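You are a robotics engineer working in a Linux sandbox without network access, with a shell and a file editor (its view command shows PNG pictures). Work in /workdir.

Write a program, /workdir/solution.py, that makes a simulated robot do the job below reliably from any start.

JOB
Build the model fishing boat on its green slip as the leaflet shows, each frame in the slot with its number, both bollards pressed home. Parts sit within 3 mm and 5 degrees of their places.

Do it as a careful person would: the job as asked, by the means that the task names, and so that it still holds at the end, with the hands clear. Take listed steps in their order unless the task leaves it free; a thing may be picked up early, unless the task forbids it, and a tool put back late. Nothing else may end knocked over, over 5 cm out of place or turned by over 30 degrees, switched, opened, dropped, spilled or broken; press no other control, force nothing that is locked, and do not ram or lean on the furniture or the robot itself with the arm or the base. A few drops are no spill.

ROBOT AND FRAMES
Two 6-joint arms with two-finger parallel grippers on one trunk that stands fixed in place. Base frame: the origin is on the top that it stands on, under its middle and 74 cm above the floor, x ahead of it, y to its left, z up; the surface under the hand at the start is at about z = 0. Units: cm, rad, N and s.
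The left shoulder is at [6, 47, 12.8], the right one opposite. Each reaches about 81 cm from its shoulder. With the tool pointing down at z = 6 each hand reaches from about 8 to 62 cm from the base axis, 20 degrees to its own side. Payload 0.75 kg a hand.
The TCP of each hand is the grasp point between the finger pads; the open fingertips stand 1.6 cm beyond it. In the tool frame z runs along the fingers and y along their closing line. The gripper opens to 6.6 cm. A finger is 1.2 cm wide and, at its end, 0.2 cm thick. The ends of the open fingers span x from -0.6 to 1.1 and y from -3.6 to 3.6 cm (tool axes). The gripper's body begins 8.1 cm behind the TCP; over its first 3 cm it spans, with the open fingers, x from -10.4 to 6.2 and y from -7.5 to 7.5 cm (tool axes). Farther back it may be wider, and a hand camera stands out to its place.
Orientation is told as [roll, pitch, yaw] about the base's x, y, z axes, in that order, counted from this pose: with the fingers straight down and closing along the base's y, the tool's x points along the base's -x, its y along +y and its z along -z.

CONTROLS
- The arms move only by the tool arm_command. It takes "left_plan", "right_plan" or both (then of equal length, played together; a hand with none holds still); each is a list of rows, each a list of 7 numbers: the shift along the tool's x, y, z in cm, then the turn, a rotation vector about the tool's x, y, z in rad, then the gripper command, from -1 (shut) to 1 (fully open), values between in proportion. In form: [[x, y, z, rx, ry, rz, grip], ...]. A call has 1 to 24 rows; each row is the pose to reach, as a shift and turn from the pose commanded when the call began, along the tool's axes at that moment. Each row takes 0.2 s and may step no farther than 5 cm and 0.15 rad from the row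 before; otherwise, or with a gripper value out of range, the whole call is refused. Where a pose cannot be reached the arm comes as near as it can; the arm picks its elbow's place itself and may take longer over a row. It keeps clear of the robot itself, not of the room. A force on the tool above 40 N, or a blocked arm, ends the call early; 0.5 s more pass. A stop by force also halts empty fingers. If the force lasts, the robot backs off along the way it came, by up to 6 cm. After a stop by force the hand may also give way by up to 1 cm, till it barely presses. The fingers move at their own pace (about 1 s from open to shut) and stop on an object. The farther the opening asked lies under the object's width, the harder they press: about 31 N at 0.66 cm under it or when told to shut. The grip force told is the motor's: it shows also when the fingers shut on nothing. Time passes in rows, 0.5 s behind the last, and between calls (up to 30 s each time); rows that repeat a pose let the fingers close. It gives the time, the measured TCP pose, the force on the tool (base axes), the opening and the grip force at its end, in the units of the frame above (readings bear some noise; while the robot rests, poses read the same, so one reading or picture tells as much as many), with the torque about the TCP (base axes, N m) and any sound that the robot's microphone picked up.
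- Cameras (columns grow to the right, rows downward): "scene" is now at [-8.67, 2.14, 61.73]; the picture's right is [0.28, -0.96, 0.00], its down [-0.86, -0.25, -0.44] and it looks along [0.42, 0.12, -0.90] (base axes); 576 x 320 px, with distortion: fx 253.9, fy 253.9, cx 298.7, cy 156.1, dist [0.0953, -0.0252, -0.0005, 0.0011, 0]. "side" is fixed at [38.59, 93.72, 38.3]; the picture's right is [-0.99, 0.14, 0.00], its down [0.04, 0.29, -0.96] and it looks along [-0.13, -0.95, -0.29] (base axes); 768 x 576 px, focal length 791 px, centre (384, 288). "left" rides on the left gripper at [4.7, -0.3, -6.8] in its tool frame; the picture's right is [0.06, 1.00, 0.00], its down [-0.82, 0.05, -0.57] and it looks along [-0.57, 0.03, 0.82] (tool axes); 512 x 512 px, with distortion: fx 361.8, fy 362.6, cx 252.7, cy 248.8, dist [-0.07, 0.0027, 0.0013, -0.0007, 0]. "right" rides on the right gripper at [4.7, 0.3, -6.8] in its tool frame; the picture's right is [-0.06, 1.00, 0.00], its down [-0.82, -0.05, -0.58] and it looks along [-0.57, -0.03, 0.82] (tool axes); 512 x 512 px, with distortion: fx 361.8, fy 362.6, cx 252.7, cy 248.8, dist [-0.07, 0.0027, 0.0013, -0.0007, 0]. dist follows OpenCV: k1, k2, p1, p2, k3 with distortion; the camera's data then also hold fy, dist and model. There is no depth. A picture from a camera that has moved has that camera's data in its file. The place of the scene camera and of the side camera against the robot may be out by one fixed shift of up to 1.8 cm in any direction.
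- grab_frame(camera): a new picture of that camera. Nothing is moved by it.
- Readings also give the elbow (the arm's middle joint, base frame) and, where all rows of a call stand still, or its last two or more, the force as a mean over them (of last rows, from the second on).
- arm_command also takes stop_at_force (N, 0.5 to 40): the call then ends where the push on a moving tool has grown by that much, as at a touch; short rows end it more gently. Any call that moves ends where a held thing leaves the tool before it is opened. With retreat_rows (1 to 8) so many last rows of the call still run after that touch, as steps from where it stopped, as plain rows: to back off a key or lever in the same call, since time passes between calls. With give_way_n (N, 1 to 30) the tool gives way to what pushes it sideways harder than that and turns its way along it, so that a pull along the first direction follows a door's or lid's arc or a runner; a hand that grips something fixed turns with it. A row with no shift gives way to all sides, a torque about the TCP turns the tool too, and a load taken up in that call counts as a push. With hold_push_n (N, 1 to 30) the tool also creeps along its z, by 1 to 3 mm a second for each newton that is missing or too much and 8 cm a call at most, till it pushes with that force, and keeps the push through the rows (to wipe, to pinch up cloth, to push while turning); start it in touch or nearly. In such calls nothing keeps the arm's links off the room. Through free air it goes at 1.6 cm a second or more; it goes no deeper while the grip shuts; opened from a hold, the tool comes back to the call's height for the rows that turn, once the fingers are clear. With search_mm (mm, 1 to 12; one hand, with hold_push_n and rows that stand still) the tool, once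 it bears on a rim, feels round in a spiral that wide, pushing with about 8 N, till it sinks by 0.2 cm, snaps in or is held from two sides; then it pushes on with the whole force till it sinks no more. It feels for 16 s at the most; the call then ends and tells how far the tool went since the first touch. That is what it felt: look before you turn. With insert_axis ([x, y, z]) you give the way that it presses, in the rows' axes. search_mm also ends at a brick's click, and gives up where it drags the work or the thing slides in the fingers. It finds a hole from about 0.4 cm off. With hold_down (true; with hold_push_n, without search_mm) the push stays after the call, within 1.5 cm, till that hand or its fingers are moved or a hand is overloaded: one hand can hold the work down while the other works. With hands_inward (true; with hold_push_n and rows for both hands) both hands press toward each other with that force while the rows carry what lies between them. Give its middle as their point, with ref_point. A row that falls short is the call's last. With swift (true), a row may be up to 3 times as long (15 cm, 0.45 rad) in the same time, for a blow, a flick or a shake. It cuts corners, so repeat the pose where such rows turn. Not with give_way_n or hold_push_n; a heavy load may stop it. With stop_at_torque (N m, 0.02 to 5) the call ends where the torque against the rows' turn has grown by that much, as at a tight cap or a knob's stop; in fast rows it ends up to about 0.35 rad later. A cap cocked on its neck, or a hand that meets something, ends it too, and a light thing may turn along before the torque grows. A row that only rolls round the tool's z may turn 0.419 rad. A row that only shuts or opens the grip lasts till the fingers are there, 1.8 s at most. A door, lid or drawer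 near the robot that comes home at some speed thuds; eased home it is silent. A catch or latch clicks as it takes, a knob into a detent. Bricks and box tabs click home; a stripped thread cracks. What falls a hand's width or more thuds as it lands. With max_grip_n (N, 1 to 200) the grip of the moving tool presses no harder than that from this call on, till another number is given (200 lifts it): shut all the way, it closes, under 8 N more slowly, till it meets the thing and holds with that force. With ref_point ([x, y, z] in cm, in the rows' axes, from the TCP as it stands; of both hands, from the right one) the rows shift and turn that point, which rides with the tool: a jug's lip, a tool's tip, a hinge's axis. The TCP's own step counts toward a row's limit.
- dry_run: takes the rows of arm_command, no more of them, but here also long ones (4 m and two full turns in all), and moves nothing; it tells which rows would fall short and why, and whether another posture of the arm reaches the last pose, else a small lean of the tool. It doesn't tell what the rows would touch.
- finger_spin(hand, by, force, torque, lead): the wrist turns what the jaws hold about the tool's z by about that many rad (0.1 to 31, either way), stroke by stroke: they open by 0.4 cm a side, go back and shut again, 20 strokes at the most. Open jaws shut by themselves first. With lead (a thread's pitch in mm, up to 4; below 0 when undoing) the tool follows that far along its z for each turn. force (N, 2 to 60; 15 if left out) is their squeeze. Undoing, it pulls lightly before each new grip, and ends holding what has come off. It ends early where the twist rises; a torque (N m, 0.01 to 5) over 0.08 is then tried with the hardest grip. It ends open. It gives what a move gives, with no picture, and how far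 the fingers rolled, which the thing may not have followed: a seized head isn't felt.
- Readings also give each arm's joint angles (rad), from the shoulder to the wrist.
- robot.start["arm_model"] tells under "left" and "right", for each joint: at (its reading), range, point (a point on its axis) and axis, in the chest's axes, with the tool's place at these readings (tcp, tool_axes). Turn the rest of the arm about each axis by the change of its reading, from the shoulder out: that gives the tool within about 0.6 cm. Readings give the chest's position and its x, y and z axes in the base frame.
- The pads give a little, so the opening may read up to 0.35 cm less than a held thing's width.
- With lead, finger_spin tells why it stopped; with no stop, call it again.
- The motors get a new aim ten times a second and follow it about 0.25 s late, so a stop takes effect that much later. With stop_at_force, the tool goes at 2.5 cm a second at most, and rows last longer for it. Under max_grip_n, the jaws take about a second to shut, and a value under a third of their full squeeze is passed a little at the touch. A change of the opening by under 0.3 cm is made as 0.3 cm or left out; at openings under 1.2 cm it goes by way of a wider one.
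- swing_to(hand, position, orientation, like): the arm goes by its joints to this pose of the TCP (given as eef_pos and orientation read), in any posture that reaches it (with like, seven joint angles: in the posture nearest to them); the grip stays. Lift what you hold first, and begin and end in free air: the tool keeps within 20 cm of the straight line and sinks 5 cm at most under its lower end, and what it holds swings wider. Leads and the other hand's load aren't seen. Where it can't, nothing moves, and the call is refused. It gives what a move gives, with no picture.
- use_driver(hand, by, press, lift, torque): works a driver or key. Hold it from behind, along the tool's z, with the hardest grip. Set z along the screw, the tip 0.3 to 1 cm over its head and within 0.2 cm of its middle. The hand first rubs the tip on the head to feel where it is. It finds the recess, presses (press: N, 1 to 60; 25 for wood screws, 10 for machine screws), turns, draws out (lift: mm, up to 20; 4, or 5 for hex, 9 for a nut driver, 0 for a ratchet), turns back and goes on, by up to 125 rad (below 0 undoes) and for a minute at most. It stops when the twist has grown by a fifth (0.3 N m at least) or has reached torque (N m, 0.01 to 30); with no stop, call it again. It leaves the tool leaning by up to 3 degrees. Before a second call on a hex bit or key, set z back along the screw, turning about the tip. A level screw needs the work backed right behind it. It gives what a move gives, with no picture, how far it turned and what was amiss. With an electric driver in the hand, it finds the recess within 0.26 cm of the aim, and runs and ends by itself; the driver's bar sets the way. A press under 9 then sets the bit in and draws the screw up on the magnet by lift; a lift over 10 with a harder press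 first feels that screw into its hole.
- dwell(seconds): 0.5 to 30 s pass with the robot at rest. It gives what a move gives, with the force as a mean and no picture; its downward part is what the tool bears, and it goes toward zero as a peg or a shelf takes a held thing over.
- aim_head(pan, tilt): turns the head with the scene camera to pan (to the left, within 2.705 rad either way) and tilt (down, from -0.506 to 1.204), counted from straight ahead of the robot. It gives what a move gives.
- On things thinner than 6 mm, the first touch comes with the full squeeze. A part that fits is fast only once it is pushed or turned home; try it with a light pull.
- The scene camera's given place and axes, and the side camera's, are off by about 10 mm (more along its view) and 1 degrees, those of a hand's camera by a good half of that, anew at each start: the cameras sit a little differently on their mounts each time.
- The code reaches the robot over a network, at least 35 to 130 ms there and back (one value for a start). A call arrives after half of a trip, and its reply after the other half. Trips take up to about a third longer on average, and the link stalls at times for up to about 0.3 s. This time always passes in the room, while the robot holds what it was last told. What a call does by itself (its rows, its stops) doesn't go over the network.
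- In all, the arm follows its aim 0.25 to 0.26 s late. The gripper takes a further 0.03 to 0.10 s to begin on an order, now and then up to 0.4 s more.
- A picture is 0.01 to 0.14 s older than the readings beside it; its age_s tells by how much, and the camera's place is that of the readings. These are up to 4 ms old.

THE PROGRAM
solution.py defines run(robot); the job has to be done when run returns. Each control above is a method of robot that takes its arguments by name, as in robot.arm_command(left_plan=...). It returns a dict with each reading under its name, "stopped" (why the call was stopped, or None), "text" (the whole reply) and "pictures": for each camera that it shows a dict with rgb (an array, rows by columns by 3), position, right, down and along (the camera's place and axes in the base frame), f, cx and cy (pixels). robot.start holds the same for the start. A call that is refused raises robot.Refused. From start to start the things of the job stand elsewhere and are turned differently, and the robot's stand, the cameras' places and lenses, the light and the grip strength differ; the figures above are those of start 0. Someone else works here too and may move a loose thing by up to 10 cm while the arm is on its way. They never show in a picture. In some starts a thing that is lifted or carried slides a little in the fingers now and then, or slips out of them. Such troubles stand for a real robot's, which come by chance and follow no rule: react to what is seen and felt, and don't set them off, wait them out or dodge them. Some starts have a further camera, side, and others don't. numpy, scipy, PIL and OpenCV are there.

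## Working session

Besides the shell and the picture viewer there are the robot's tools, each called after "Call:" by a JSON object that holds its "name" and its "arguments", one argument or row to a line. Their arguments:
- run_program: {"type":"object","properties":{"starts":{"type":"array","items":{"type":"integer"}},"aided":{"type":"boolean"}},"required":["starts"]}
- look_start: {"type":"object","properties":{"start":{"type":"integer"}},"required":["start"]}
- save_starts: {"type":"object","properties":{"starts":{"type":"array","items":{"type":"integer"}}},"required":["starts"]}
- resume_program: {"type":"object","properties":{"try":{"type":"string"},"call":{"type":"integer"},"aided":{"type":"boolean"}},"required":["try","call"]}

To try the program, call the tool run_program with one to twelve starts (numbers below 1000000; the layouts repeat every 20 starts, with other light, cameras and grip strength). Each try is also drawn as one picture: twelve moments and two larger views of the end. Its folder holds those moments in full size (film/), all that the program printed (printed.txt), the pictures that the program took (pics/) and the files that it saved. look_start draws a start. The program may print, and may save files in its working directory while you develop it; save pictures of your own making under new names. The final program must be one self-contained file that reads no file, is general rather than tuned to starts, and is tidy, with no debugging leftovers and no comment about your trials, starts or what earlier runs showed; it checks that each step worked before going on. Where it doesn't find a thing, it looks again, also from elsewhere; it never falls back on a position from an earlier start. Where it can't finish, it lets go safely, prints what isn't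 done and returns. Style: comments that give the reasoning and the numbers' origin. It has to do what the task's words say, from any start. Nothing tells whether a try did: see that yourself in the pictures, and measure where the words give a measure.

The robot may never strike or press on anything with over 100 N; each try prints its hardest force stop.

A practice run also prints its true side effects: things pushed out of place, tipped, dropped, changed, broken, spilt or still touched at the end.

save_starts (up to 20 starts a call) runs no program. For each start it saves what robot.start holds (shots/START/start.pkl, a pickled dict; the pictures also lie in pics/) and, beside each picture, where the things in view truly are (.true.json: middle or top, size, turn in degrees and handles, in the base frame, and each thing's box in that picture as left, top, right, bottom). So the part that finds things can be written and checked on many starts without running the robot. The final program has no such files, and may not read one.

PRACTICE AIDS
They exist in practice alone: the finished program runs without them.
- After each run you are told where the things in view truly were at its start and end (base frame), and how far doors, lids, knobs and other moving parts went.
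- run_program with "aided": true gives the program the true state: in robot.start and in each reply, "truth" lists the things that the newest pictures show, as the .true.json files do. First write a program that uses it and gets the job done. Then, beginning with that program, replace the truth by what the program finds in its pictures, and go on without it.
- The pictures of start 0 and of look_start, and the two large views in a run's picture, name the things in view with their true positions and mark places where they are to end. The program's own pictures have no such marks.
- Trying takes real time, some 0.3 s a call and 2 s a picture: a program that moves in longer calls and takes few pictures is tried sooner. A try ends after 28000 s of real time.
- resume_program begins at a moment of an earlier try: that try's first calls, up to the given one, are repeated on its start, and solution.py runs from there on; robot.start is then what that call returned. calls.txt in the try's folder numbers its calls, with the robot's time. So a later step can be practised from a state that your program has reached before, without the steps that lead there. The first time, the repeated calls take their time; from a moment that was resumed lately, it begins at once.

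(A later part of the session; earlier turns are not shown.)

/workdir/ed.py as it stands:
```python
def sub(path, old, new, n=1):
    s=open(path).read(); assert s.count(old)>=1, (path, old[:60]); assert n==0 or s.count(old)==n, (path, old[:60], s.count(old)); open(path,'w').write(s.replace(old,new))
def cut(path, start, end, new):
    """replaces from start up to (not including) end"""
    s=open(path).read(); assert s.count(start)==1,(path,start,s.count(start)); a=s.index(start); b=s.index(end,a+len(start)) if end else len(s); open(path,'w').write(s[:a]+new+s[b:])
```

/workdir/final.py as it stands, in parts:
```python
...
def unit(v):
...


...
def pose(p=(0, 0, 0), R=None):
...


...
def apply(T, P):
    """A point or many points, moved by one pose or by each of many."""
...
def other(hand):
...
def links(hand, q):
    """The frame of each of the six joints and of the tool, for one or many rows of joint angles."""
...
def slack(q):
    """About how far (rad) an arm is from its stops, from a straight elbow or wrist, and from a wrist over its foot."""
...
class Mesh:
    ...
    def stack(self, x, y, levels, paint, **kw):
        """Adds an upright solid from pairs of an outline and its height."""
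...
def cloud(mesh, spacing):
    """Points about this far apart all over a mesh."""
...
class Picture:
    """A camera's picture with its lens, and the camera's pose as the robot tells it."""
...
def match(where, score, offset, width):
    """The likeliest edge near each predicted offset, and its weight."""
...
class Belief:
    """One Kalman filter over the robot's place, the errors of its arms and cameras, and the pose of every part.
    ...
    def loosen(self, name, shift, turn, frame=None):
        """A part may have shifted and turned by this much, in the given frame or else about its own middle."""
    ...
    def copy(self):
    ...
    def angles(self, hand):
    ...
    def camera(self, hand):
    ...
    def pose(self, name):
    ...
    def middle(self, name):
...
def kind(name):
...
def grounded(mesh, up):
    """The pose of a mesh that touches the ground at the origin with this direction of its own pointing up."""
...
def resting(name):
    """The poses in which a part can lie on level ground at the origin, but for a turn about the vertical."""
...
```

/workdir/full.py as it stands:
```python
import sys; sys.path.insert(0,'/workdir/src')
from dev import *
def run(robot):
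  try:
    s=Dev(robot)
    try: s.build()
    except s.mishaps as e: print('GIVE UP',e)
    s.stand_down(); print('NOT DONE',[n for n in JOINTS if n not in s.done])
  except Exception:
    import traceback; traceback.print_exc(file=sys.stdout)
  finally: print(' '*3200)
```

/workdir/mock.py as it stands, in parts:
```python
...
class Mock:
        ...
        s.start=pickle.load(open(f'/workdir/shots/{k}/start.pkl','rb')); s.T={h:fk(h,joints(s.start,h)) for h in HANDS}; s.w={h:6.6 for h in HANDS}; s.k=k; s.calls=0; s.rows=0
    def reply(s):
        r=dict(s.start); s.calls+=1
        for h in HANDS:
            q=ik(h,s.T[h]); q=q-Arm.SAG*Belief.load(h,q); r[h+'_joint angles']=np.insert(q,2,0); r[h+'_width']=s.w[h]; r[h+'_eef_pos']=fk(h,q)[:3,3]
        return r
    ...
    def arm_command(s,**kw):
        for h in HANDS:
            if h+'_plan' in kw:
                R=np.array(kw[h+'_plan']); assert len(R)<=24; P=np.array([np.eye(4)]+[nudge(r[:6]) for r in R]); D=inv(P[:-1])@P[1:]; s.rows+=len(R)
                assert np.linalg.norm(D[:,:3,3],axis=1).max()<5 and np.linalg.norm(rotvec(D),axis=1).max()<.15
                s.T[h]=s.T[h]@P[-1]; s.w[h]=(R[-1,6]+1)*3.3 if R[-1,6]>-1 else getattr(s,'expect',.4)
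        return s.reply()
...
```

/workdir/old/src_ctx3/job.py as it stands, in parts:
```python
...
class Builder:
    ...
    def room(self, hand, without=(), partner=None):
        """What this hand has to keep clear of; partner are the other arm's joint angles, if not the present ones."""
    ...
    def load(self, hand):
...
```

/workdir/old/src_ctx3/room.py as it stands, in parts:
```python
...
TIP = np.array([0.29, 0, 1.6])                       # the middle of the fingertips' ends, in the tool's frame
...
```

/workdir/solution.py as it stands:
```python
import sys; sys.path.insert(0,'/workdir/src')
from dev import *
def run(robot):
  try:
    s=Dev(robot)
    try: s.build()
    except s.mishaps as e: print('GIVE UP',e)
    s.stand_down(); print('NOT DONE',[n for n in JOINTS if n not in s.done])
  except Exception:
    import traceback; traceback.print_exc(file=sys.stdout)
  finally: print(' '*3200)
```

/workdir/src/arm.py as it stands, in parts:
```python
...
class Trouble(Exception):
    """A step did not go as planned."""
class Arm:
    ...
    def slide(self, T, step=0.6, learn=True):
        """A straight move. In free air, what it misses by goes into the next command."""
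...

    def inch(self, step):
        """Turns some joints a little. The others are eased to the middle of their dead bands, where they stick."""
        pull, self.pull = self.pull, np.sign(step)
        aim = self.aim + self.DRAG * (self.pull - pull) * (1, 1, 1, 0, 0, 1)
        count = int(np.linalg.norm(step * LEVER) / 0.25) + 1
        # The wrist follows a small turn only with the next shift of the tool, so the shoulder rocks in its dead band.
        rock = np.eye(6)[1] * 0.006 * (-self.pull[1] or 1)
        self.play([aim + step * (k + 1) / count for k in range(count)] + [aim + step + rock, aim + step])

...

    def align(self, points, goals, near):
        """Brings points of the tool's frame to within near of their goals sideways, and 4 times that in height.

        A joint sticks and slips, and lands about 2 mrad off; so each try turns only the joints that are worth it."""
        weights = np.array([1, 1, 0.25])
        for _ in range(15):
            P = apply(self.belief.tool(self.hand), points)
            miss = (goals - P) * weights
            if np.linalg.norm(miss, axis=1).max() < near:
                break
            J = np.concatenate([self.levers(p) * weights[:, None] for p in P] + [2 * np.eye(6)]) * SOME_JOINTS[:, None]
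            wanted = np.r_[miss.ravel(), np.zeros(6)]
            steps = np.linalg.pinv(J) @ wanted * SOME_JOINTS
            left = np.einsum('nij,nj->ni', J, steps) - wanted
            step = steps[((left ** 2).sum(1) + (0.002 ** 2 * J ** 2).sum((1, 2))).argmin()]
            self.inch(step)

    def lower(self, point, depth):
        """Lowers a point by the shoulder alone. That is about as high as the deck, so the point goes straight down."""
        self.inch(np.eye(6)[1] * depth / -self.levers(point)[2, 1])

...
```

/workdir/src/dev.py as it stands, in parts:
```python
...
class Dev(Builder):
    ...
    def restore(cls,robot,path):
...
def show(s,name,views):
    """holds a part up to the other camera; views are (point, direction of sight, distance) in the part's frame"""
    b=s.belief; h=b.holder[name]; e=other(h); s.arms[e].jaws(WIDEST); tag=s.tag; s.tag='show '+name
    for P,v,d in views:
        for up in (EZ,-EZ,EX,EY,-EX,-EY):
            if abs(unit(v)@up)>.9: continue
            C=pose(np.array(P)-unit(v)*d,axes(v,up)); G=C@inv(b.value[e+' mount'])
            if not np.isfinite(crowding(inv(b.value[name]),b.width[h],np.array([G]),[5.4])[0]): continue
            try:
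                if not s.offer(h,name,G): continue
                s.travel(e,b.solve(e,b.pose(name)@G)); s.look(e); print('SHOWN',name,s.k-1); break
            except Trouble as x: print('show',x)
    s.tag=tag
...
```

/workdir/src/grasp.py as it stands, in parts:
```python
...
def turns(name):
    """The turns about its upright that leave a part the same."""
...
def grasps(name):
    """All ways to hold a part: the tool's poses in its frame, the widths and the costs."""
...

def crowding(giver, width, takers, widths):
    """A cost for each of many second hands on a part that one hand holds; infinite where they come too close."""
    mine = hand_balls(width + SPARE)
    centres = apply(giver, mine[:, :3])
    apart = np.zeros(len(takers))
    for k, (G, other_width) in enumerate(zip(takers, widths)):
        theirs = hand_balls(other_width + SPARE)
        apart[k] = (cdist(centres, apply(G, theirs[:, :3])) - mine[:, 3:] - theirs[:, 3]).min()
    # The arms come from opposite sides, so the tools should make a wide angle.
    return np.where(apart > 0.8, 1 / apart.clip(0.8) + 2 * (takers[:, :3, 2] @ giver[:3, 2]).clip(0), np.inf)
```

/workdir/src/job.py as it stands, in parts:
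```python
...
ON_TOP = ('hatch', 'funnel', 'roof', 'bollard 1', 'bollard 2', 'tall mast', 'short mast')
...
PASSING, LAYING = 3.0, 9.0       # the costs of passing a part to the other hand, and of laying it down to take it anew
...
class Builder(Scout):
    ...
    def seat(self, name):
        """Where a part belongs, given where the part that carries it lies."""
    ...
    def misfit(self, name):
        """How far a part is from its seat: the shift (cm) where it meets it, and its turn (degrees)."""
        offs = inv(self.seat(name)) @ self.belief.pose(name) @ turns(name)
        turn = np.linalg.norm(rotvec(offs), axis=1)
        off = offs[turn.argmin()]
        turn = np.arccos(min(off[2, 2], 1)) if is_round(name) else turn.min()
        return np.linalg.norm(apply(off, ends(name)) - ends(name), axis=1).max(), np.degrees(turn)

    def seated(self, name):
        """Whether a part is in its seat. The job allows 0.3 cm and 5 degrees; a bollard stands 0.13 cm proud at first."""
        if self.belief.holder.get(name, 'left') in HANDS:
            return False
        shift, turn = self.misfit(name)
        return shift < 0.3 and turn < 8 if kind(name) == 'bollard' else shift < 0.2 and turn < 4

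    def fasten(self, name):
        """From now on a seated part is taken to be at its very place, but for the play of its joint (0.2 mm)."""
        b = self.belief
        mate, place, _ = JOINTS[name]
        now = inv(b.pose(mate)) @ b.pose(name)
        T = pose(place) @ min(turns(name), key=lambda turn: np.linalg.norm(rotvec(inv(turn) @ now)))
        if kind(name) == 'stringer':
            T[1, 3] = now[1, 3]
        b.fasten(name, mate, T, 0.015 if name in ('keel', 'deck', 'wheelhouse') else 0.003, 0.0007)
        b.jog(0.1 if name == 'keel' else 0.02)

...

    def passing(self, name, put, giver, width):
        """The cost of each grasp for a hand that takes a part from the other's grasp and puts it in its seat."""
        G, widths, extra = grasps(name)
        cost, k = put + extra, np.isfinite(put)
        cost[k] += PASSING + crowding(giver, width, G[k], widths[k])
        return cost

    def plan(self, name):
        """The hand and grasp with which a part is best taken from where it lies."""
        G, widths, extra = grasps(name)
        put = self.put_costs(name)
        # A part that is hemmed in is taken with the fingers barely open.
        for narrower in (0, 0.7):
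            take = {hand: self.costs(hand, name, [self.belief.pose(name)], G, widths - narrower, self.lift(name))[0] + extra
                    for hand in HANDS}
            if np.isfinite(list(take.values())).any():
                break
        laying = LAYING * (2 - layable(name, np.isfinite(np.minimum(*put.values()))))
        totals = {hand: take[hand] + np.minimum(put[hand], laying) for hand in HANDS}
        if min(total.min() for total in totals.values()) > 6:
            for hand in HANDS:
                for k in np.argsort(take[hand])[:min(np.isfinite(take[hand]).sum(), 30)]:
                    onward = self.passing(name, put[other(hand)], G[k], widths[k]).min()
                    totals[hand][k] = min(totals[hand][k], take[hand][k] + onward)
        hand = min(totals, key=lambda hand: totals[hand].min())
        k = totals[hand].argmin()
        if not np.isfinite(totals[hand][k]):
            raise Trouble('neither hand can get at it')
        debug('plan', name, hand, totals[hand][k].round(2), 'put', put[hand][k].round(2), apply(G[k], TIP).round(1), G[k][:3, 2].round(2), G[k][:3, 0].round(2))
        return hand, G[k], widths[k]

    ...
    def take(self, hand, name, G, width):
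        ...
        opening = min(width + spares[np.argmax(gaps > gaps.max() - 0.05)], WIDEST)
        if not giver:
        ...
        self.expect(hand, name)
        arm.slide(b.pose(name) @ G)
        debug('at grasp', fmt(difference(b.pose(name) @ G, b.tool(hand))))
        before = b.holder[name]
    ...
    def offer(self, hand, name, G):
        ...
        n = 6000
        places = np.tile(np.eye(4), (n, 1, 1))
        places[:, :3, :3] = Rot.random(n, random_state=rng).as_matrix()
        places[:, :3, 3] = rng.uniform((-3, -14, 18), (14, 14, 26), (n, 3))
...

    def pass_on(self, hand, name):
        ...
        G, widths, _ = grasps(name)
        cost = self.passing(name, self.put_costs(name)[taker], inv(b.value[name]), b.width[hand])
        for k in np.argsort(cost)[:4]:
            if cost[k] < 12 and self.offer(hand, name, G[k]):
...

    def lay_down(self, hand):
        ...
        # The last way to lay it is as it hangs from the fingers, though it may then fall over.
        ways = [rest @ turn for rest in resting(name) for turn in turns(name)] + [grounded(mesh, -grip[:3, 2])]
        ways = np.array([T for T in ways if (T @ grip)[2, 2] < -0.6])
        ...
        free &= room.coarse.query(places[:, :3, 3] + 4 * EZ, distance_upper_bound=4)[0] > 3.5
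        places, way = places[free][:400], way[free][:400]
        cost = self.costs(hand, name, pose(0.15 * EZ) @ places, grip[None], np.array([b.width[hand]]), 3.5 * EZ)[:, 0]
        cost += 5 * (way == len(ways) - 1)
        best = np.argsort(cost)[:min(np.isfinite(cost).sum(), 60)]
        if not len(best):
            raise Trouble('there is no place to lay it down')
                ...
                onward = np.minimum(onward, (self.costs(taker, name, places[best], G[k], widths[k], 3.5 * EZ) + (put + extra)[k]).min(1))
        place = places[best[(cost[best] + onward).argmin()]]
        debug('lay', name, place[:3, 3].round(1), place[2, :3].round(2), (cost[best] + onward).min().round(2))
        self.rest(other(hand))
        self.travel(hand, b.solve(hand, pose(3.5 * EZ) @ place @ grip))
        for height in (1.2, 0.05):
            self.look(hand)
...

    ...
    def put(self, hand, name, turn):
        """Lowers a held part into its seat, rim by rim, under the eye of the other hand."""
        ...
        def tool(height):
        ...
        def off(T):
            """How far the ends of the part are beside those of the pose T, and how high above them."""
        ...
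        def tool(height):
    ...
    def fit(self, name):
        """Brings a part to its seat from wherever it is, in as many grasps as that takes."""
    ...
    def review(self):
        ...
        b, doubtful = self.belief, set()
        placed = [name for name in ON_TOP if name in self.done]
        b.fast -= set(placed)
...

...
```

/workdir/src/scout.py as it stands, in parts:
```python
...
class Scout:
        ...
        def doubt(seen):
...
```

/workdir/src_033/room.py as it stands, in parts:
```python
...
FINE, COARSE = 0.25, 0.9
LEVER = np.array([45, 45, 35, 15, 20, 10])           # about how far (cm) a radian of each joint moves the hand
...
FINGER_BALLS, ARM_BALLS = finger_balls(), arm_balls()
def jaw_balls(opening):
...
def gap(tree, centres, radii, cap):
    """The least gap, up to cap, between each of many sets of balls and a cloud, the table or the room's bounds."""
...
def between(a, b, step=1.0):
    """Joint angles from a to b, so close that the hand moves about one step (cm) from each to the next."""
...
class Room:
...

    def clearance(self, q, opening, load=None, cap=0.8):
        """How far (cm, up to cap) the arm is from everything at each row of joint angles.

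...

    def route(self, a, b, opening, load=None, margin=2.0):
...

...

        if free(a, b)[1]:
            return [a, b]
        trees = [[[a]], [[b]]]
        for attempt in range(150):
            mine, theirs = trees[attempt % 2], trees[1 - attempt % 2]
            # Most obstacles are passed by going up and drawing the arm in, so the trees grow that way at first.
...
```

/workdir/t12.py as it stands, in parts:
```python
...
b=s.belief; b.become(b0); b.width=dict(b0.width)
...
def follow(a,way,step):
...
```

View /workdir/v/a.png

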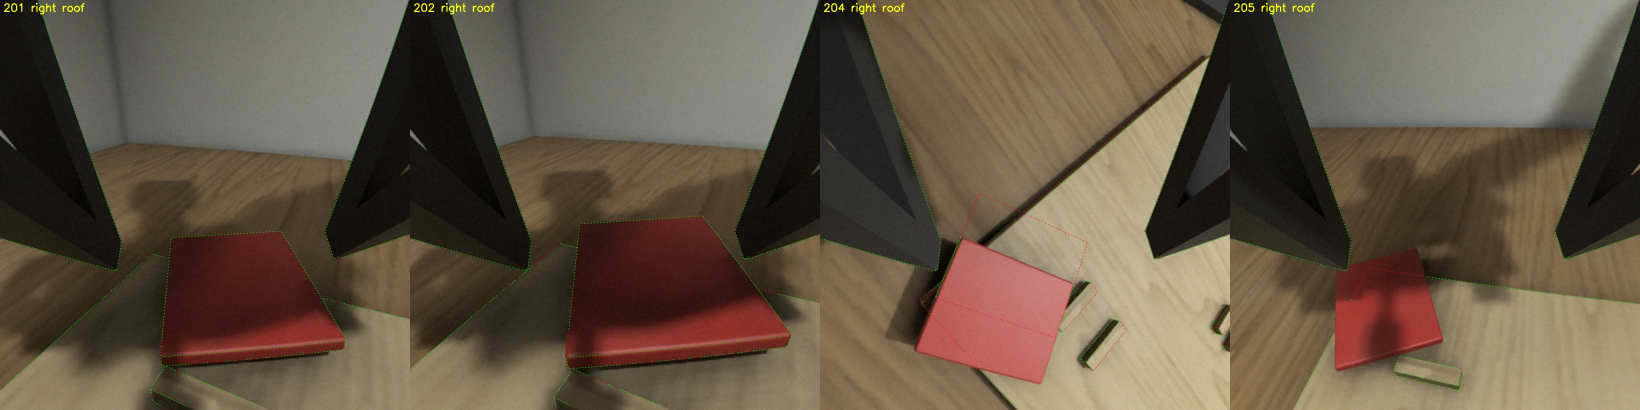

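```bash
cd /workdir && python - <<'EOF'
import re,glob,numpy as np
X=[]
for r in sorted(glob.glob('/workdir/runs/03[37]_*')):
    for l in open(r+'/printed.txt'):
        m=re.match(r'(plan|pass) (.*?) (left|right|\d+\.)',l)
        if m: cur=m[2]
        if l.startswith('at grasp'):
            x=[float(v) for v in re.findall(r'-?\d+\.\d*',l)]; X.append(x)
            if max(map(abs,x[:3]))>3: print(r[-12:],cur,x[:3],end='; ')
X=np.array(X); print('\n',len(X),np.percentile(np.abs(X[:,:3]),[50,90,97,99],axis=0))
EOF
grep -h STOP runs/037*/printed.txt | cut -c1-300 | head
```

```text
033_start100 frame 3 [3.8, 0.5, 1.7]; 033_start100 bollard 2 [-2.6, 1.2, -3.2]; 033_start102 keel [2.0, -0.1, -3.5]; 033_start103 frame 3 [2.8, -5.0, -3.4]; 033_start107 stringer 1 [-0.5, -1.9, -5.3]; 037_start104 frame 3 [3.2, -4.7, -2.5]; 037_start111 wheelhouse [0.6, -4.2, -2.9]; 037_start111 hatch [2.0, -0.9, -3.8]; 037_start111 funnel [1.3, -3.3, -1.3]; 037_start111 bollard 1 [2.6, -3.9, -1.2]; 037_start111 tall mast [-3.7, -3.9, -2.1]; 037_start112 frame 5 [0.5, -1.2, -3.1]; 037_start112 deck [3.0, 0.0, -6.3]; 037_start112 bollard 2 [-0.0, -0.7, -12.0]; 037_start113 bollard 2 [0.6, 1.9, -3.4]; 037_start114 keel [0.4, 0.2, -3.9]; 037_start114 frame 3 [3.1, -1.9, -3.9]; 037_start115 hatch [-0.6, -4.0, -1.6]; 037_start115 funnel [1.3, 4.5, -4.2]; 037_start115 roof [-3.0, 7.0, -2.4]; 037_start115 roof [-0.8, -1.8, -3.3]; 037_start117 bollard 2 [-3.0, -1.5, -3.2]; 
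 319 [[0.6   0.6   0.8  ]
 [1.9   1.5   2.2  ]
 [2.846 2.6   3.346]
 [3.082 4.446 4.146]]
```

```bash
cd /workdir && rm -rf src_037 && cp -r src src_037 && cat > e2.py <<'EOF'
from ed import *
r='src/room.py'
cut(r,"    def clearance(self, q,","        if free(a, b)[1]:",'''    def gaps(self, q, opening, load, cap, fine):
        """How far (cm, up to cap) each link, the fingers and the load are from everything, at each row of joint angles.

        load is a held part's name and its pose in the tool's frame."""
        frames = [self.stand @ T for T in links(self.hand, q)]
        gaps = [gap(self.coarse, apply(frames[link], balls[:, :3]), balls[:, 3], cap) for link, balls in ARM_BALLS.items()]
        # A wrist that is bent far brings the hand's body against the forearm, which is 3.5 cm in radius.
        outer = ARM_BALLS[6][np.hypot(*ARM_BALLS[6].T[:2]) > 5]
        body = apply(inv(frames[3]) @ frames[6], outer[:, :3])
        body[..., 2] = body[..., 2].clip(0)
        gaps.append(3 * (np.linalg.norm(body, axis=-1) - outer[:, 3] - 3.5).min(-1))
        pieces = [jaw_balls(opening)]
        if load:
            pieces.append(np.insert(apply(load[1], cloud(MESHES[load[0]], COARSE)), 3, 0.2, axis=1))
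        todo = np.min(gaps, 0) > -1.5
        for balls in pieces:
            gaps.append(np.zeros(todo.shape))
            gaps[-1][todo] = gap(self.fine if fine else self.coarse, apply(frames[6][todo], balls[:, :3]), balls[:, 3], cap)
        return np.stack(gaps, -1)

    def clearance(self, q, opening, load=None, cap=0.8):
        return self.gaps(q, opening, load, cap, cap < 1).min(-1)

    def route(self, a, b, opening, load=None, margin=2.0):
        """Corners of a way from a to b in joint space, or None. Two trees grow from the ends till they meet.

        The moving arm trails and sags by about 1 cm, hence the margin. A piece of it that has less room at one end
        must gain room steadily on its way from there."""
        ends = np.array([a, b])
        tight = self.gaps(ends, opening, load, margin, True) - 0.2
        least_slack, gain = min(slack(ends).min(), 0.05) - 0.01, 0.2

        def free(p, q):
            """The points of the straight way from p toward q, up to the first that is too close."""
            way = between(p, q)
            gone = np.linalg.norm((way[:, None] - ends) * LEVER, axis=2, keepdims=True)
            need = (tight + gain * gone).min(1).clip(max=margin - 0.01)
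            bad = np.flatnonzero((self.gaps(way, opening, load, margin, True) < need).any(1) | (slack(way) < least_slack))
            return (way[:max(bad[0] - 1, 1)], False) if len(bad) else (way, True)

''')
sub(r,'''        for attempt in range(150):
''','''        for attempt in range(200):
            gain = np.interp(attempt, (30, 150), (0.2, 0.03))
''')
a='src/arm.py'
sub(a,'''    def inch(self, step):
''','''    def reach(self, T):
        """Straight moves till the fingertips are within 0.25 cm of where T has them; friction may leave 0.7 cm."""
        for _ in range(3):
            if np.linalg.norm(apply(self.belief.tool(self.hand), TIP) - apply(T, TIP)) < 0.25:
                return
            self.slide(T)
        if np.linalg.norm(apply(self.belief.tool(self.hand), TIP) - apply(T, TIP)) > 0.5:
            raise Trouble(f'the {self.hand} arm does not get there')

    def inch(self, step):
''')
j='src/job.py'
sub(j,"        arm.slide(b.pose(name) @ G)\n","        arm.reach(b.pose(name) @ G @ pose((0, 0, -1.2)))\n        arm.reach(b.pose(name) @ G)\n")
sub(j,'''        return np.linalg.norm(apply(off, ends(name)) - ends(name), axis=1).max(), np.degrees(turn)
''','''        shifts = apply(off, ends(name)) - ends(name)
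        # A part cannot lie below its seat, so that is mostly an error of sight.
        shifts[:, 2] = np.maximum(shifts[:, 2], 0.4 * shifts[:, 2])
        return np.linalg.norm(shifts, axis=1).max(), np.degrees(turn)
''')
cut(j,'''        """Whether a part is in its seat. The job''','''    def fasten''','''        """Whether a part is in its seat. The job allows 0.3 cm and 5 degrees, and sight may be 0.1 cm off.

        Nothing holds a stringer lengthwise, so it gets less; a bollard stands 0.13 cm proud till it is pressed."""
        if self.belief.holder.get(name, 'left') in HANDS:
            return False
        limits = dict(stringer=(0.17, 4), bollard=(0.3, 8)).get(kind(name), (0.2, 4))
        return all(np.less(self.misfit(name), limits))

''')
sub(j,'''    def passing(self, name, put, giver, width):
        """The cost of each grasp for a hand that takes a part from the other's grasp and puts it in its seat."""
        G, widths, extra = grasps(name)
        cost, k = put + extra, np.isfinite(put)
        cost[k] += PASSING + crowding(giver, width, G[k], widths[k])
        return cost
''','''    def passing(self, name, put, giver, width, least):
        """The cost of each grasp for a hand that takes a part from the other's grasp and puts it in its seat."""
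        G, widths, extra = grasps(name)
        # A bollard has no room for two hands.
        cost = put + extra + (np.inf if kind(name) == 'bollard' else PASSING)
        k = np.isfinite(cost)
        cost[k] += crowding(giver, width, G[k], widths[k], least)
        return cost
''')
sub(j,'''                    onward = self.passing(name, put[other(hand)], G[k], widths[k]).min()
''','''                    # The grasp will turn out some millimetres off, so more room is asked for than is needed then.
                    onward = self.passing(name, put[other(hand)], G[k], widths[k], 1.0).min()
''')
sub(j,"inv(b.value[name]), b.width[hand])\n        for k in np.argsort(cost)[:4]","inv(b.value[name]), b.width[hand], 0.7)\n        for k in np.argsort(cost)[:4]")
g='src/grasp.py'
sub(g,'''def crowding(giver, width, takers, widths):
    """A cost for each of many second hands on a part that one hand holds; infinite where they come too close."""''','''def crowding(giver, width, takers, widths, least):
    """A cost for each of many second hands on a part that one hand holds; infinite where they are not least apart."""''')
sub(g,"np.where(apart > 0.8, 1 / apart.clip(0.8)","np.where(apart > least, 1 / apart.clip(least)")
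sub('src/dev.py',"np.array([G]),[5.4])","np.array([G]),[5.4],.8)")
sub(j,'''        cost = self.costs(hand, name, pose(0.15 * EZ) @ places, grip[None], np.array([b.width[hand]]), 3.5 * EZ)[:, 0]
        cost += 5 * (way == len(ways) - 1)
''','''        # Where the fingertips would meet the ground first, the part is let go a little above it.
        drops = np.array([0.05, 0.25, 0.7])
        costs = np.array([self.costs(hand, name, pose((drop + 0.1) * EZ) @ places, grip[None], np.array([b.width[hand]]),
                                     3.5 * EZ)[:, 0] + 8 * drop for drop in drops])
        cost = costs.min(0) + 5 * (way == len(ways) - 1)
''')
sub(j,'''        place = places[best[(cost[best] + onward).argmin()]]
        debug('lay', name, place[:3, 3].round(1), place[2, :3].round(2), (cost[best] + onward).min().round(2))
''','''        k = best[(cost[best] + onward).argmin()]
        place, drop = places[k], drops[costs[:, k].argmin()]
        debug('lay', name, place[:3, 3].round(1), place[2, :3].round(2), (cost[best] + onward).min().round(2), drop)
''')
sub(j,"        for height in (1.2, 0.05):","        for height in (1.2, drop):")
sub(j,"placed = [name for name in ON_TOP if name in self.done]","placed = [name for name in ('wheelhouse', *ON_TOP) if name in self.done]")
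EOF
python e2.py && python t12.py | awk 'NR<12 || /follow/' | cut -c1-150; cat > t13.py <<'EOF'
from mock import *
m=Mock(2); s=Dev.restore(m,'runs/037_start102/ck_bollard1.pkl'); os.chdir('/tmp/m')
s.check=lambda n:None
def stop(*a): print('PUT',a[:2]); raise SystemExit
s.put=stop
t=time.time()
try: s.fit('bollard 2')
finally: print(time.time()-t)
EOF
python t13.py | grep -v "^at\|^in\|^width"
```

```text
{'left': array([ 0.557,  0.093,  1.775,  0.798,  1.333, -1.225]), 'right': array([ 1.545,  0.613,  1.288, -1.162,  1.152, -1.487])}
{'left': array([1.007, 0.281, 1.353, 0.058, 1.524, 0.508]), 'right': array([ 0.014, -0.463,  1.751, -0.005,  1.592, -0.03 ])}
{'left': 6.55, 'right': 2.46}
follow right 219 3.0
   [ 1.54  0.62  1.27 -1.16  1.17 -1.46] tcp [-3.4 13.2 15.2] z [ 0.85  0.23 -0.47] x [0.44 0.17 0.88] body 0.1 (3, 1) fing 1.9
   [ 1.51  0.6   1.22 -1.14  1.18 -1.49] tcp [-1.9 13.3 17.9] z [ 0.86  0.23 -0.46] x [0.44 0.12 0.89] body 1.3 (3, 1) fing 2.2
   [ 1.46  0.59  1.16 -1.1   1.19 -1.49] tcp [ 0.6 12.8 19.8] z [ 0.86  0.21 -0.47] x [0.48 0.03 0.88] body 3.6 (3, 1) fing 3.4
   [ 1.41  0.57  1.11 -1.06  1.19 -1.49] tcp [ 2.9 12.1 21.8] z [ 0.85  0.19 -0.49] x [ 0.51 -0.05  0.86] body 3.9 (6, 0) fing 5.4
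   [ 1.36  0.56  1.06 -1.02  1.2  -1.5 ] tcp [ 5.3 11.2 23.8] z [ 0.85  0.17 -0.5 ] x [ 0.53 -0.14  0.84] body 3.7 (6, 5) fing 5.2
   [ 1.31  0.54  1.01 -0.98  1.2  -1.5 ] tcp [ 7.5 10.2 25.9] z [ 0.84  0.17 -0.51] x [ 0.54 -0.22  0.81] body 2.6 (6, 5) fing 5.0
   [ 1.26  0.53  0.96 -0.93  1.21 -1.5 ] tcp [ 9.7  9.  28. ] z [ 0.84  0.16 -0.52] x [ 0.54 -0.31  0.78] body 2.8 (6, 0) fing 5.4
follow left 68 3.0
plan bollard 2 right 11.94 put inf [-0.2  0.   1.4] [-0.71  0.    0.71] [ 0.71 -0.    0.71]
2.432945966720581Traceback (most recent call last):
  File "/workdir/t13.py", line 7, in <module>
    try: s.fit('bollard 2')
         ~~~~~^^^^^^^^^^^^^
  File "/workdir/src/job.py", line 467, in fit
    self.take(taker, name, G, width)
    ~~~~~~~~~^^^^^^^^^^^^^^^^^^^^^^^
  File "/workdir/mock.py", line 32, in take
    s.robot._r.expect=width-.1; return _take(s,hand,name,G,width)
                                       ~~~~~^^^^^^^^^^^^^^^^^^^^^
  File "/workdir/src/job.py", line 164, in take
    arm.reach(b.pose(name) @ G @ pose((0, 0, -1.2)))
    ~~~~~~~~~^^^^^^^^^^^^^^^^^^^^^^^^^^^^^^^^^^^^^^^
  File "/workdir/src/arm.py", line 105, in reach
    raise Trouble(f'the {self.hand} arm does not get there')
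arm.Trouble: the right arm does not get there
```

```bash
cd /workdir && cat > e2.py <<'EOF'
from ed import *
a='src/arm.py'
cut(a,"    def reach(self, T):","    def inch(self","")
cut(a,"    def align(self, points, goals, near):","            P = apply(self.belief.tool",'''    def align(self, points, goals, near, upright=0.25, tries=15):
        """Brings points of the tool's frame to within near of their goals; a miss in height counts upright times.

        A joint sticks and slips, and lands about 2 mrad off; so each try turns only the joints that are worth it."""
        weights = np.array([1, 1, upright])
        for _ in range(tries):
''')
sub(a,'''    def lower(self, point, depth):
''','''    def correct(self, T):
        """Makes good what friction has left of a move to T. The tries are few, since the fingers may be blocked."""
        points = np.array([TIP, TIP - 5 * EZ])
        self.align(points, apply(T, points), 0.25, 1, 3)
        if np.linalg.norm(apply(self.belief.tool(self.hand), TIP) - apply(T, TIP)) > 0.5:
            raise Trouble(f'the {self.hand} arm does not get there')

    def lower(self, point, depth):
''')
j='src/job.py'
sub(j,"        arm.reach(b.pose(name) @ G @ pose((0, 0, -1.2)))\n        arm.reach(b.pose(name) @ G)\n","        arm.correct(b.pose(name) @ G @ pose((0, 0, -1.2)))\n        arm.slide(b.pose(name) @ G)\n        arm.correct(b.pose(name) @ G)\n")
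EOF
python e2.py; python t13.py | grep -v "^in\|^width"
```

```text
plan bollard 2 right 11.94 put inf [-0.2  0.   1.4] [-0.71  0.    0.71] [ 0.71 -0.    0.71]
at grasp [ 0.2 -1.4  1.1] mm [ 0.3 -0.  -0. ] deg
lay bollard 2 [ 16.8 -29.3   3.1] [ 0.  0. -1.] 10.14 0.05
plan bollard 2 right 10.61 put inf [-0.3 -0.1  1.9] [-0.68 -0.18  0.71] [0.68 0.18 0.71]
5.256916046142578Traceback (most recent call last):
  File "/workdir/t13.py", line 7, in <module>
    try: s.fit('bollard 2')
         ~~~~~^^^^^^^^^^^^^
  File "/workdir/src/job.py", line 468, in fit
    self.take(taker, name, G, width)
    ~~~~~~~~~^^^^^^^^^^^^^^^^^^^^^^^
  File "/workdir/mock.py", line 32, in take
    s.robot._r.expect=width-.1; return _take(s,hand,name,G,width)
                                       ~~~~~^^^^^^^^^^^^^^^^^^^^^
  File "/workdir/src/job.py", line 164, in take
    arm.correct(b.pose(name) @ G @ pose((0, 0, -1.2)))
    ~~~~~~~~~~~^^^^^^^^^^^^^^^^^^^^^^^^^^^^^^^^^^^^^^^
  File "/workdir/src/arm.py", line 134, in correct
    raise Trouble(f'the {self.hand} arm does not get there')
arm.Trouble: the right arm does not get there
```

```bash
cd /workdir && cat > e2.py <<'EOF'
from ed import *
j='src/job.py'
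sub(j,'''        best = np.argsort(cost)[:min(np.isfinite(cost).sum(), 60)]
''','''        # The best places for each side that it may lie on are compared by how the part can be taken from there.
        order = np.argsort(cost)[:np.isfinite(cost).sum()]
        best = np.concatenate([order[side[order] == k][:40] for k in range(sides.max() + 1)])
''')
cut(j,'''        ways = [rest @ turn for rest''','''        places = np.tile(np.eye(4), (n, 1, 1))
        places[:, :3, :3] = Rot.from_rotvec(rng.uniform(-np.pi''','''        ways = np.array([rest @ turn for rest in resting(name) for turn in turns(name)] + [grounded(mesh, -grip[:3, 2])])
        from_above = np.flatnonzero((ways @ grip)[:, 2, 2] < -0.6)
        sides = from_above // len(turns(name))
        chance = 1 / np.bincount(sides)[sides]
        way = rng.choice(from_above, n, p=chance / chance.sum())
''')
sub(j,"        places, way = places[free][:400], way[free][:400]\n","        places, side = places[free][:400], way[free][:400] // len(turns(name))\n")
sub(j,"5 * (way == len(ways) - 1)","5 * (side == sides.max())")
sub('mock.py',"q=ik(h,s.T[h]); q=q-Arm.SAG*Belief.load(h,q); r[h","q=s.follow(h,s.T[h]); r[h")
sub('mock.py',"    def reply(s):\n","    def follow(s,h,T):\n        q=ik(h,T); q=q-Arm.SAG*Belief.load(h,q); p=s.__dict__.setdefault('q',{}); p[h]=p.get(h,q).clip(q-Arm.DRAG,q+Arm.DRAG); return p[h]\n    def reply(s):\n")
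sub('mock.py',"                s.T[h]=s.T[h]@P[-1];","                [s.follow(h,s.T[h]@p) for p in P]; s.T[h]=s.T[h]@P[-1];")
EOF
python e2.py; python t13.py | grep -v "^in\|^width"
```

```text
plan bollard 2 right 11.94 put inf [-0.2  0.   1.4] [-0.71  0.    0.71] [ 0.71 -0.    0.71]
at grasp [-0.4  0.1  0.1] mm [ 0.1 -0.1  0.1] deg
lay bollard 2 [ 17.  -23.1   1.4] [1.  0.  0.1] 9.02 0.7
plan bollard 2 right 1.4 put 0.72 [-0.3 -0.1  1.6] [-0.68 -0.18 -0.71] [-0.68 -0.18  0.71]
at grasp [ 0. -0.  0.] mm [0. 0. 0.] deg
PUT ('right', 'bollard 2')
7.866562843322754
```

```bash
cd /workdir && python - <<'EOF'
from ed import *
sub('src/job.py',"np.array([0.05, 0.25, 0.7])","np.array([0.05, 0.2, 0.4, 0.8])")
EOF
ls runs/037_start100 runs/037_start100/film | head -60 | tr '\n' ' '; python -c "
from PIL import Image; print(Image.open('/workdir/runs/037_start100/film.png').size)"
```

```text
runs/037_start100: calls.txt ck_bollard1.pkl ck_bollard2.pkl ck_deck.pkl ck_found.pkl ck_frame1.pkl ck_frame2.pkl ck_frame3.pkl ck_frame4.pkl ck_frame5.pkl ck_frame6.pkl ck_funnel.pkl ck_hatch.pkl ck_keel.pkl ck_roof.pkl ck_shortmast.pkl ck_stringer1.pkl ck_stringer2.pkl ck_tallmast.pkl ck_trouble1.pkl ck_wheelhouse.pkl film film.png o pics printed.txt solution.py  runs/037_start100/film: 00_0s.png 01_51s.png 02_129s.png 03_207s.png 04_325s.png 05_516s.png 06_834s.png 07_1031s.png 08_1277s.png 09_1579s.png 10_1945s.png 11_2278s.png (1280, 1000)
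```

View /workdir/runs/037_start100/film.png

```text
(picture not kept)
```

```bash
cd /workdir && python - <<'EOF'
import re,glob,numpy as np
for r in sorted(glob.glob('/workdir/runs/037_*')):
    o=[]; f=None
    for l in open(r+'/printed.txt'):
        x=[float(v) for v in re.findall(r'-?\d+\.\d*',l)]
        if l.startswith('seated bollard'): o.append('| before %.1f'%x[2])
        if l.startswith('      press '): f=x[2]
        if l.startswith('      pressed'): o.append('F%.0f after %.1f'%(f,x[2]))
    print(r[-3:],' '.join(o))
EOF
cp full.py solution.py; rm -rf runs/033_* runs/037_start1{00,04,07,11,14,16,17}
```

```text
100 | before 1.2 F31 after 0.4 | before 1.1 F31 after 0.9 F33 after 0.1
102 | before 1.1 F31 after 0.4
104 | before 1.0 F34 after 0.4 | before 1.2 F30 after 0.0
107 | before 1.0 F31 after 0.5 | before 1.3 F35 after 0.1
111 | before 1.1 F32 after 0.2 | before 1.3 F36 after -0.1
112 | before 1.1 F31 after 0.8 | before 1.1 F31 after -0.2
113 | before 1.0 F31 after 0.4 | before 1.0 F30 after 0.6
114 | before 0.8 F32 after 0.5 | before 1.0 F29 after -0.0
115 | before 0.9 F31 after 0.4 | before 1.5 F30 after 0.1
116 | before 0.9 F30 after 0.1 | before 1.1 F31 after 0.0
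117 | before 1.1 F32 after 0.5 | before 1.0 F30 after 0.8
```

```bash
cd /workdir && cat > t14.py <<'EOF'
from dev import *
import glob
for r in sys.argv[1:]:
  res={1:[],2:[]}
  for p in sorted(glob.glob(r+'/o/*.pkl'))[200:]:
    d,h,b0=pickle.load(open(p,'rb'))
    for n in (1,2):
        name=f'bollard {n}'
        if name not in b0.fast: continue
        Q=apply(inv(b0.camera(h)),b0.middle(name))
        if Q[2]<4 or np.linalg.norm(Q)>22 or np.abs(Q[:2]/Q[2]).max()>.6 or abs(unit(b0.middle(name)-b0.camera(h)[:3,3])[2])>.7: continue
        b=b0.copy(); b.value[name]=b.value[name]@pose((0,0,.065)); b.loosen(name,(.005,.005,.1),.002); sup=b.fit(Picture(d),h)
        z=apply(inv(b.pose('deck')@pose(JOINTS[name][1])),b.pose(name)[:3,3])[2]; s=b.doubt(name,'deck')[2]
        if s<.035 and sup.get(name,(0,0))[0]>.6: res[n].append(round(float(z*10),1))
  print(r,res)
EOF
python t14.py runs/037_start113 runs/037_start115 runs/037_start102 2>&1 | tail; grep -il "click" runs/037_start113/*.txt
```

```text
Traceback (most recent call last):
  File "/workdir/t14.py", line 1, in <module>
    from dev import *
ModuleNotFoundError: No module named 'dev'
```

```bash
cd /workdir && sed -i '1s/.*/from mock import */' t14.py && python t14.py runs/037_start113 runs/037_start115 runs/037_start102 2>&1 | tail
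```

```text
runs/037_start113 {1: [0.2, 0.0, -0.0, -0.0, -0.1], 2: [0.2, 0.3, 0.3, 0.0, 0.3, 0.0, 0.3, 0.0, 0.4, 0.1, 0.4, 0.2]}
runs/037_start115 {1: [0.3, 0.0, 0.4, 0.4, 0.4, 0.3, 0.3, 0.3], 2: [0.4, -0.2, 0.0, -0.1, -0.5, -0.1, -0.3, -0.1, -0.3, -0.1, -0.1, -0.4, 0.0, -0.3]}
runs/037_start102 {1: [0.1, -0.1, 0.1, 0.0], 2: []}
```

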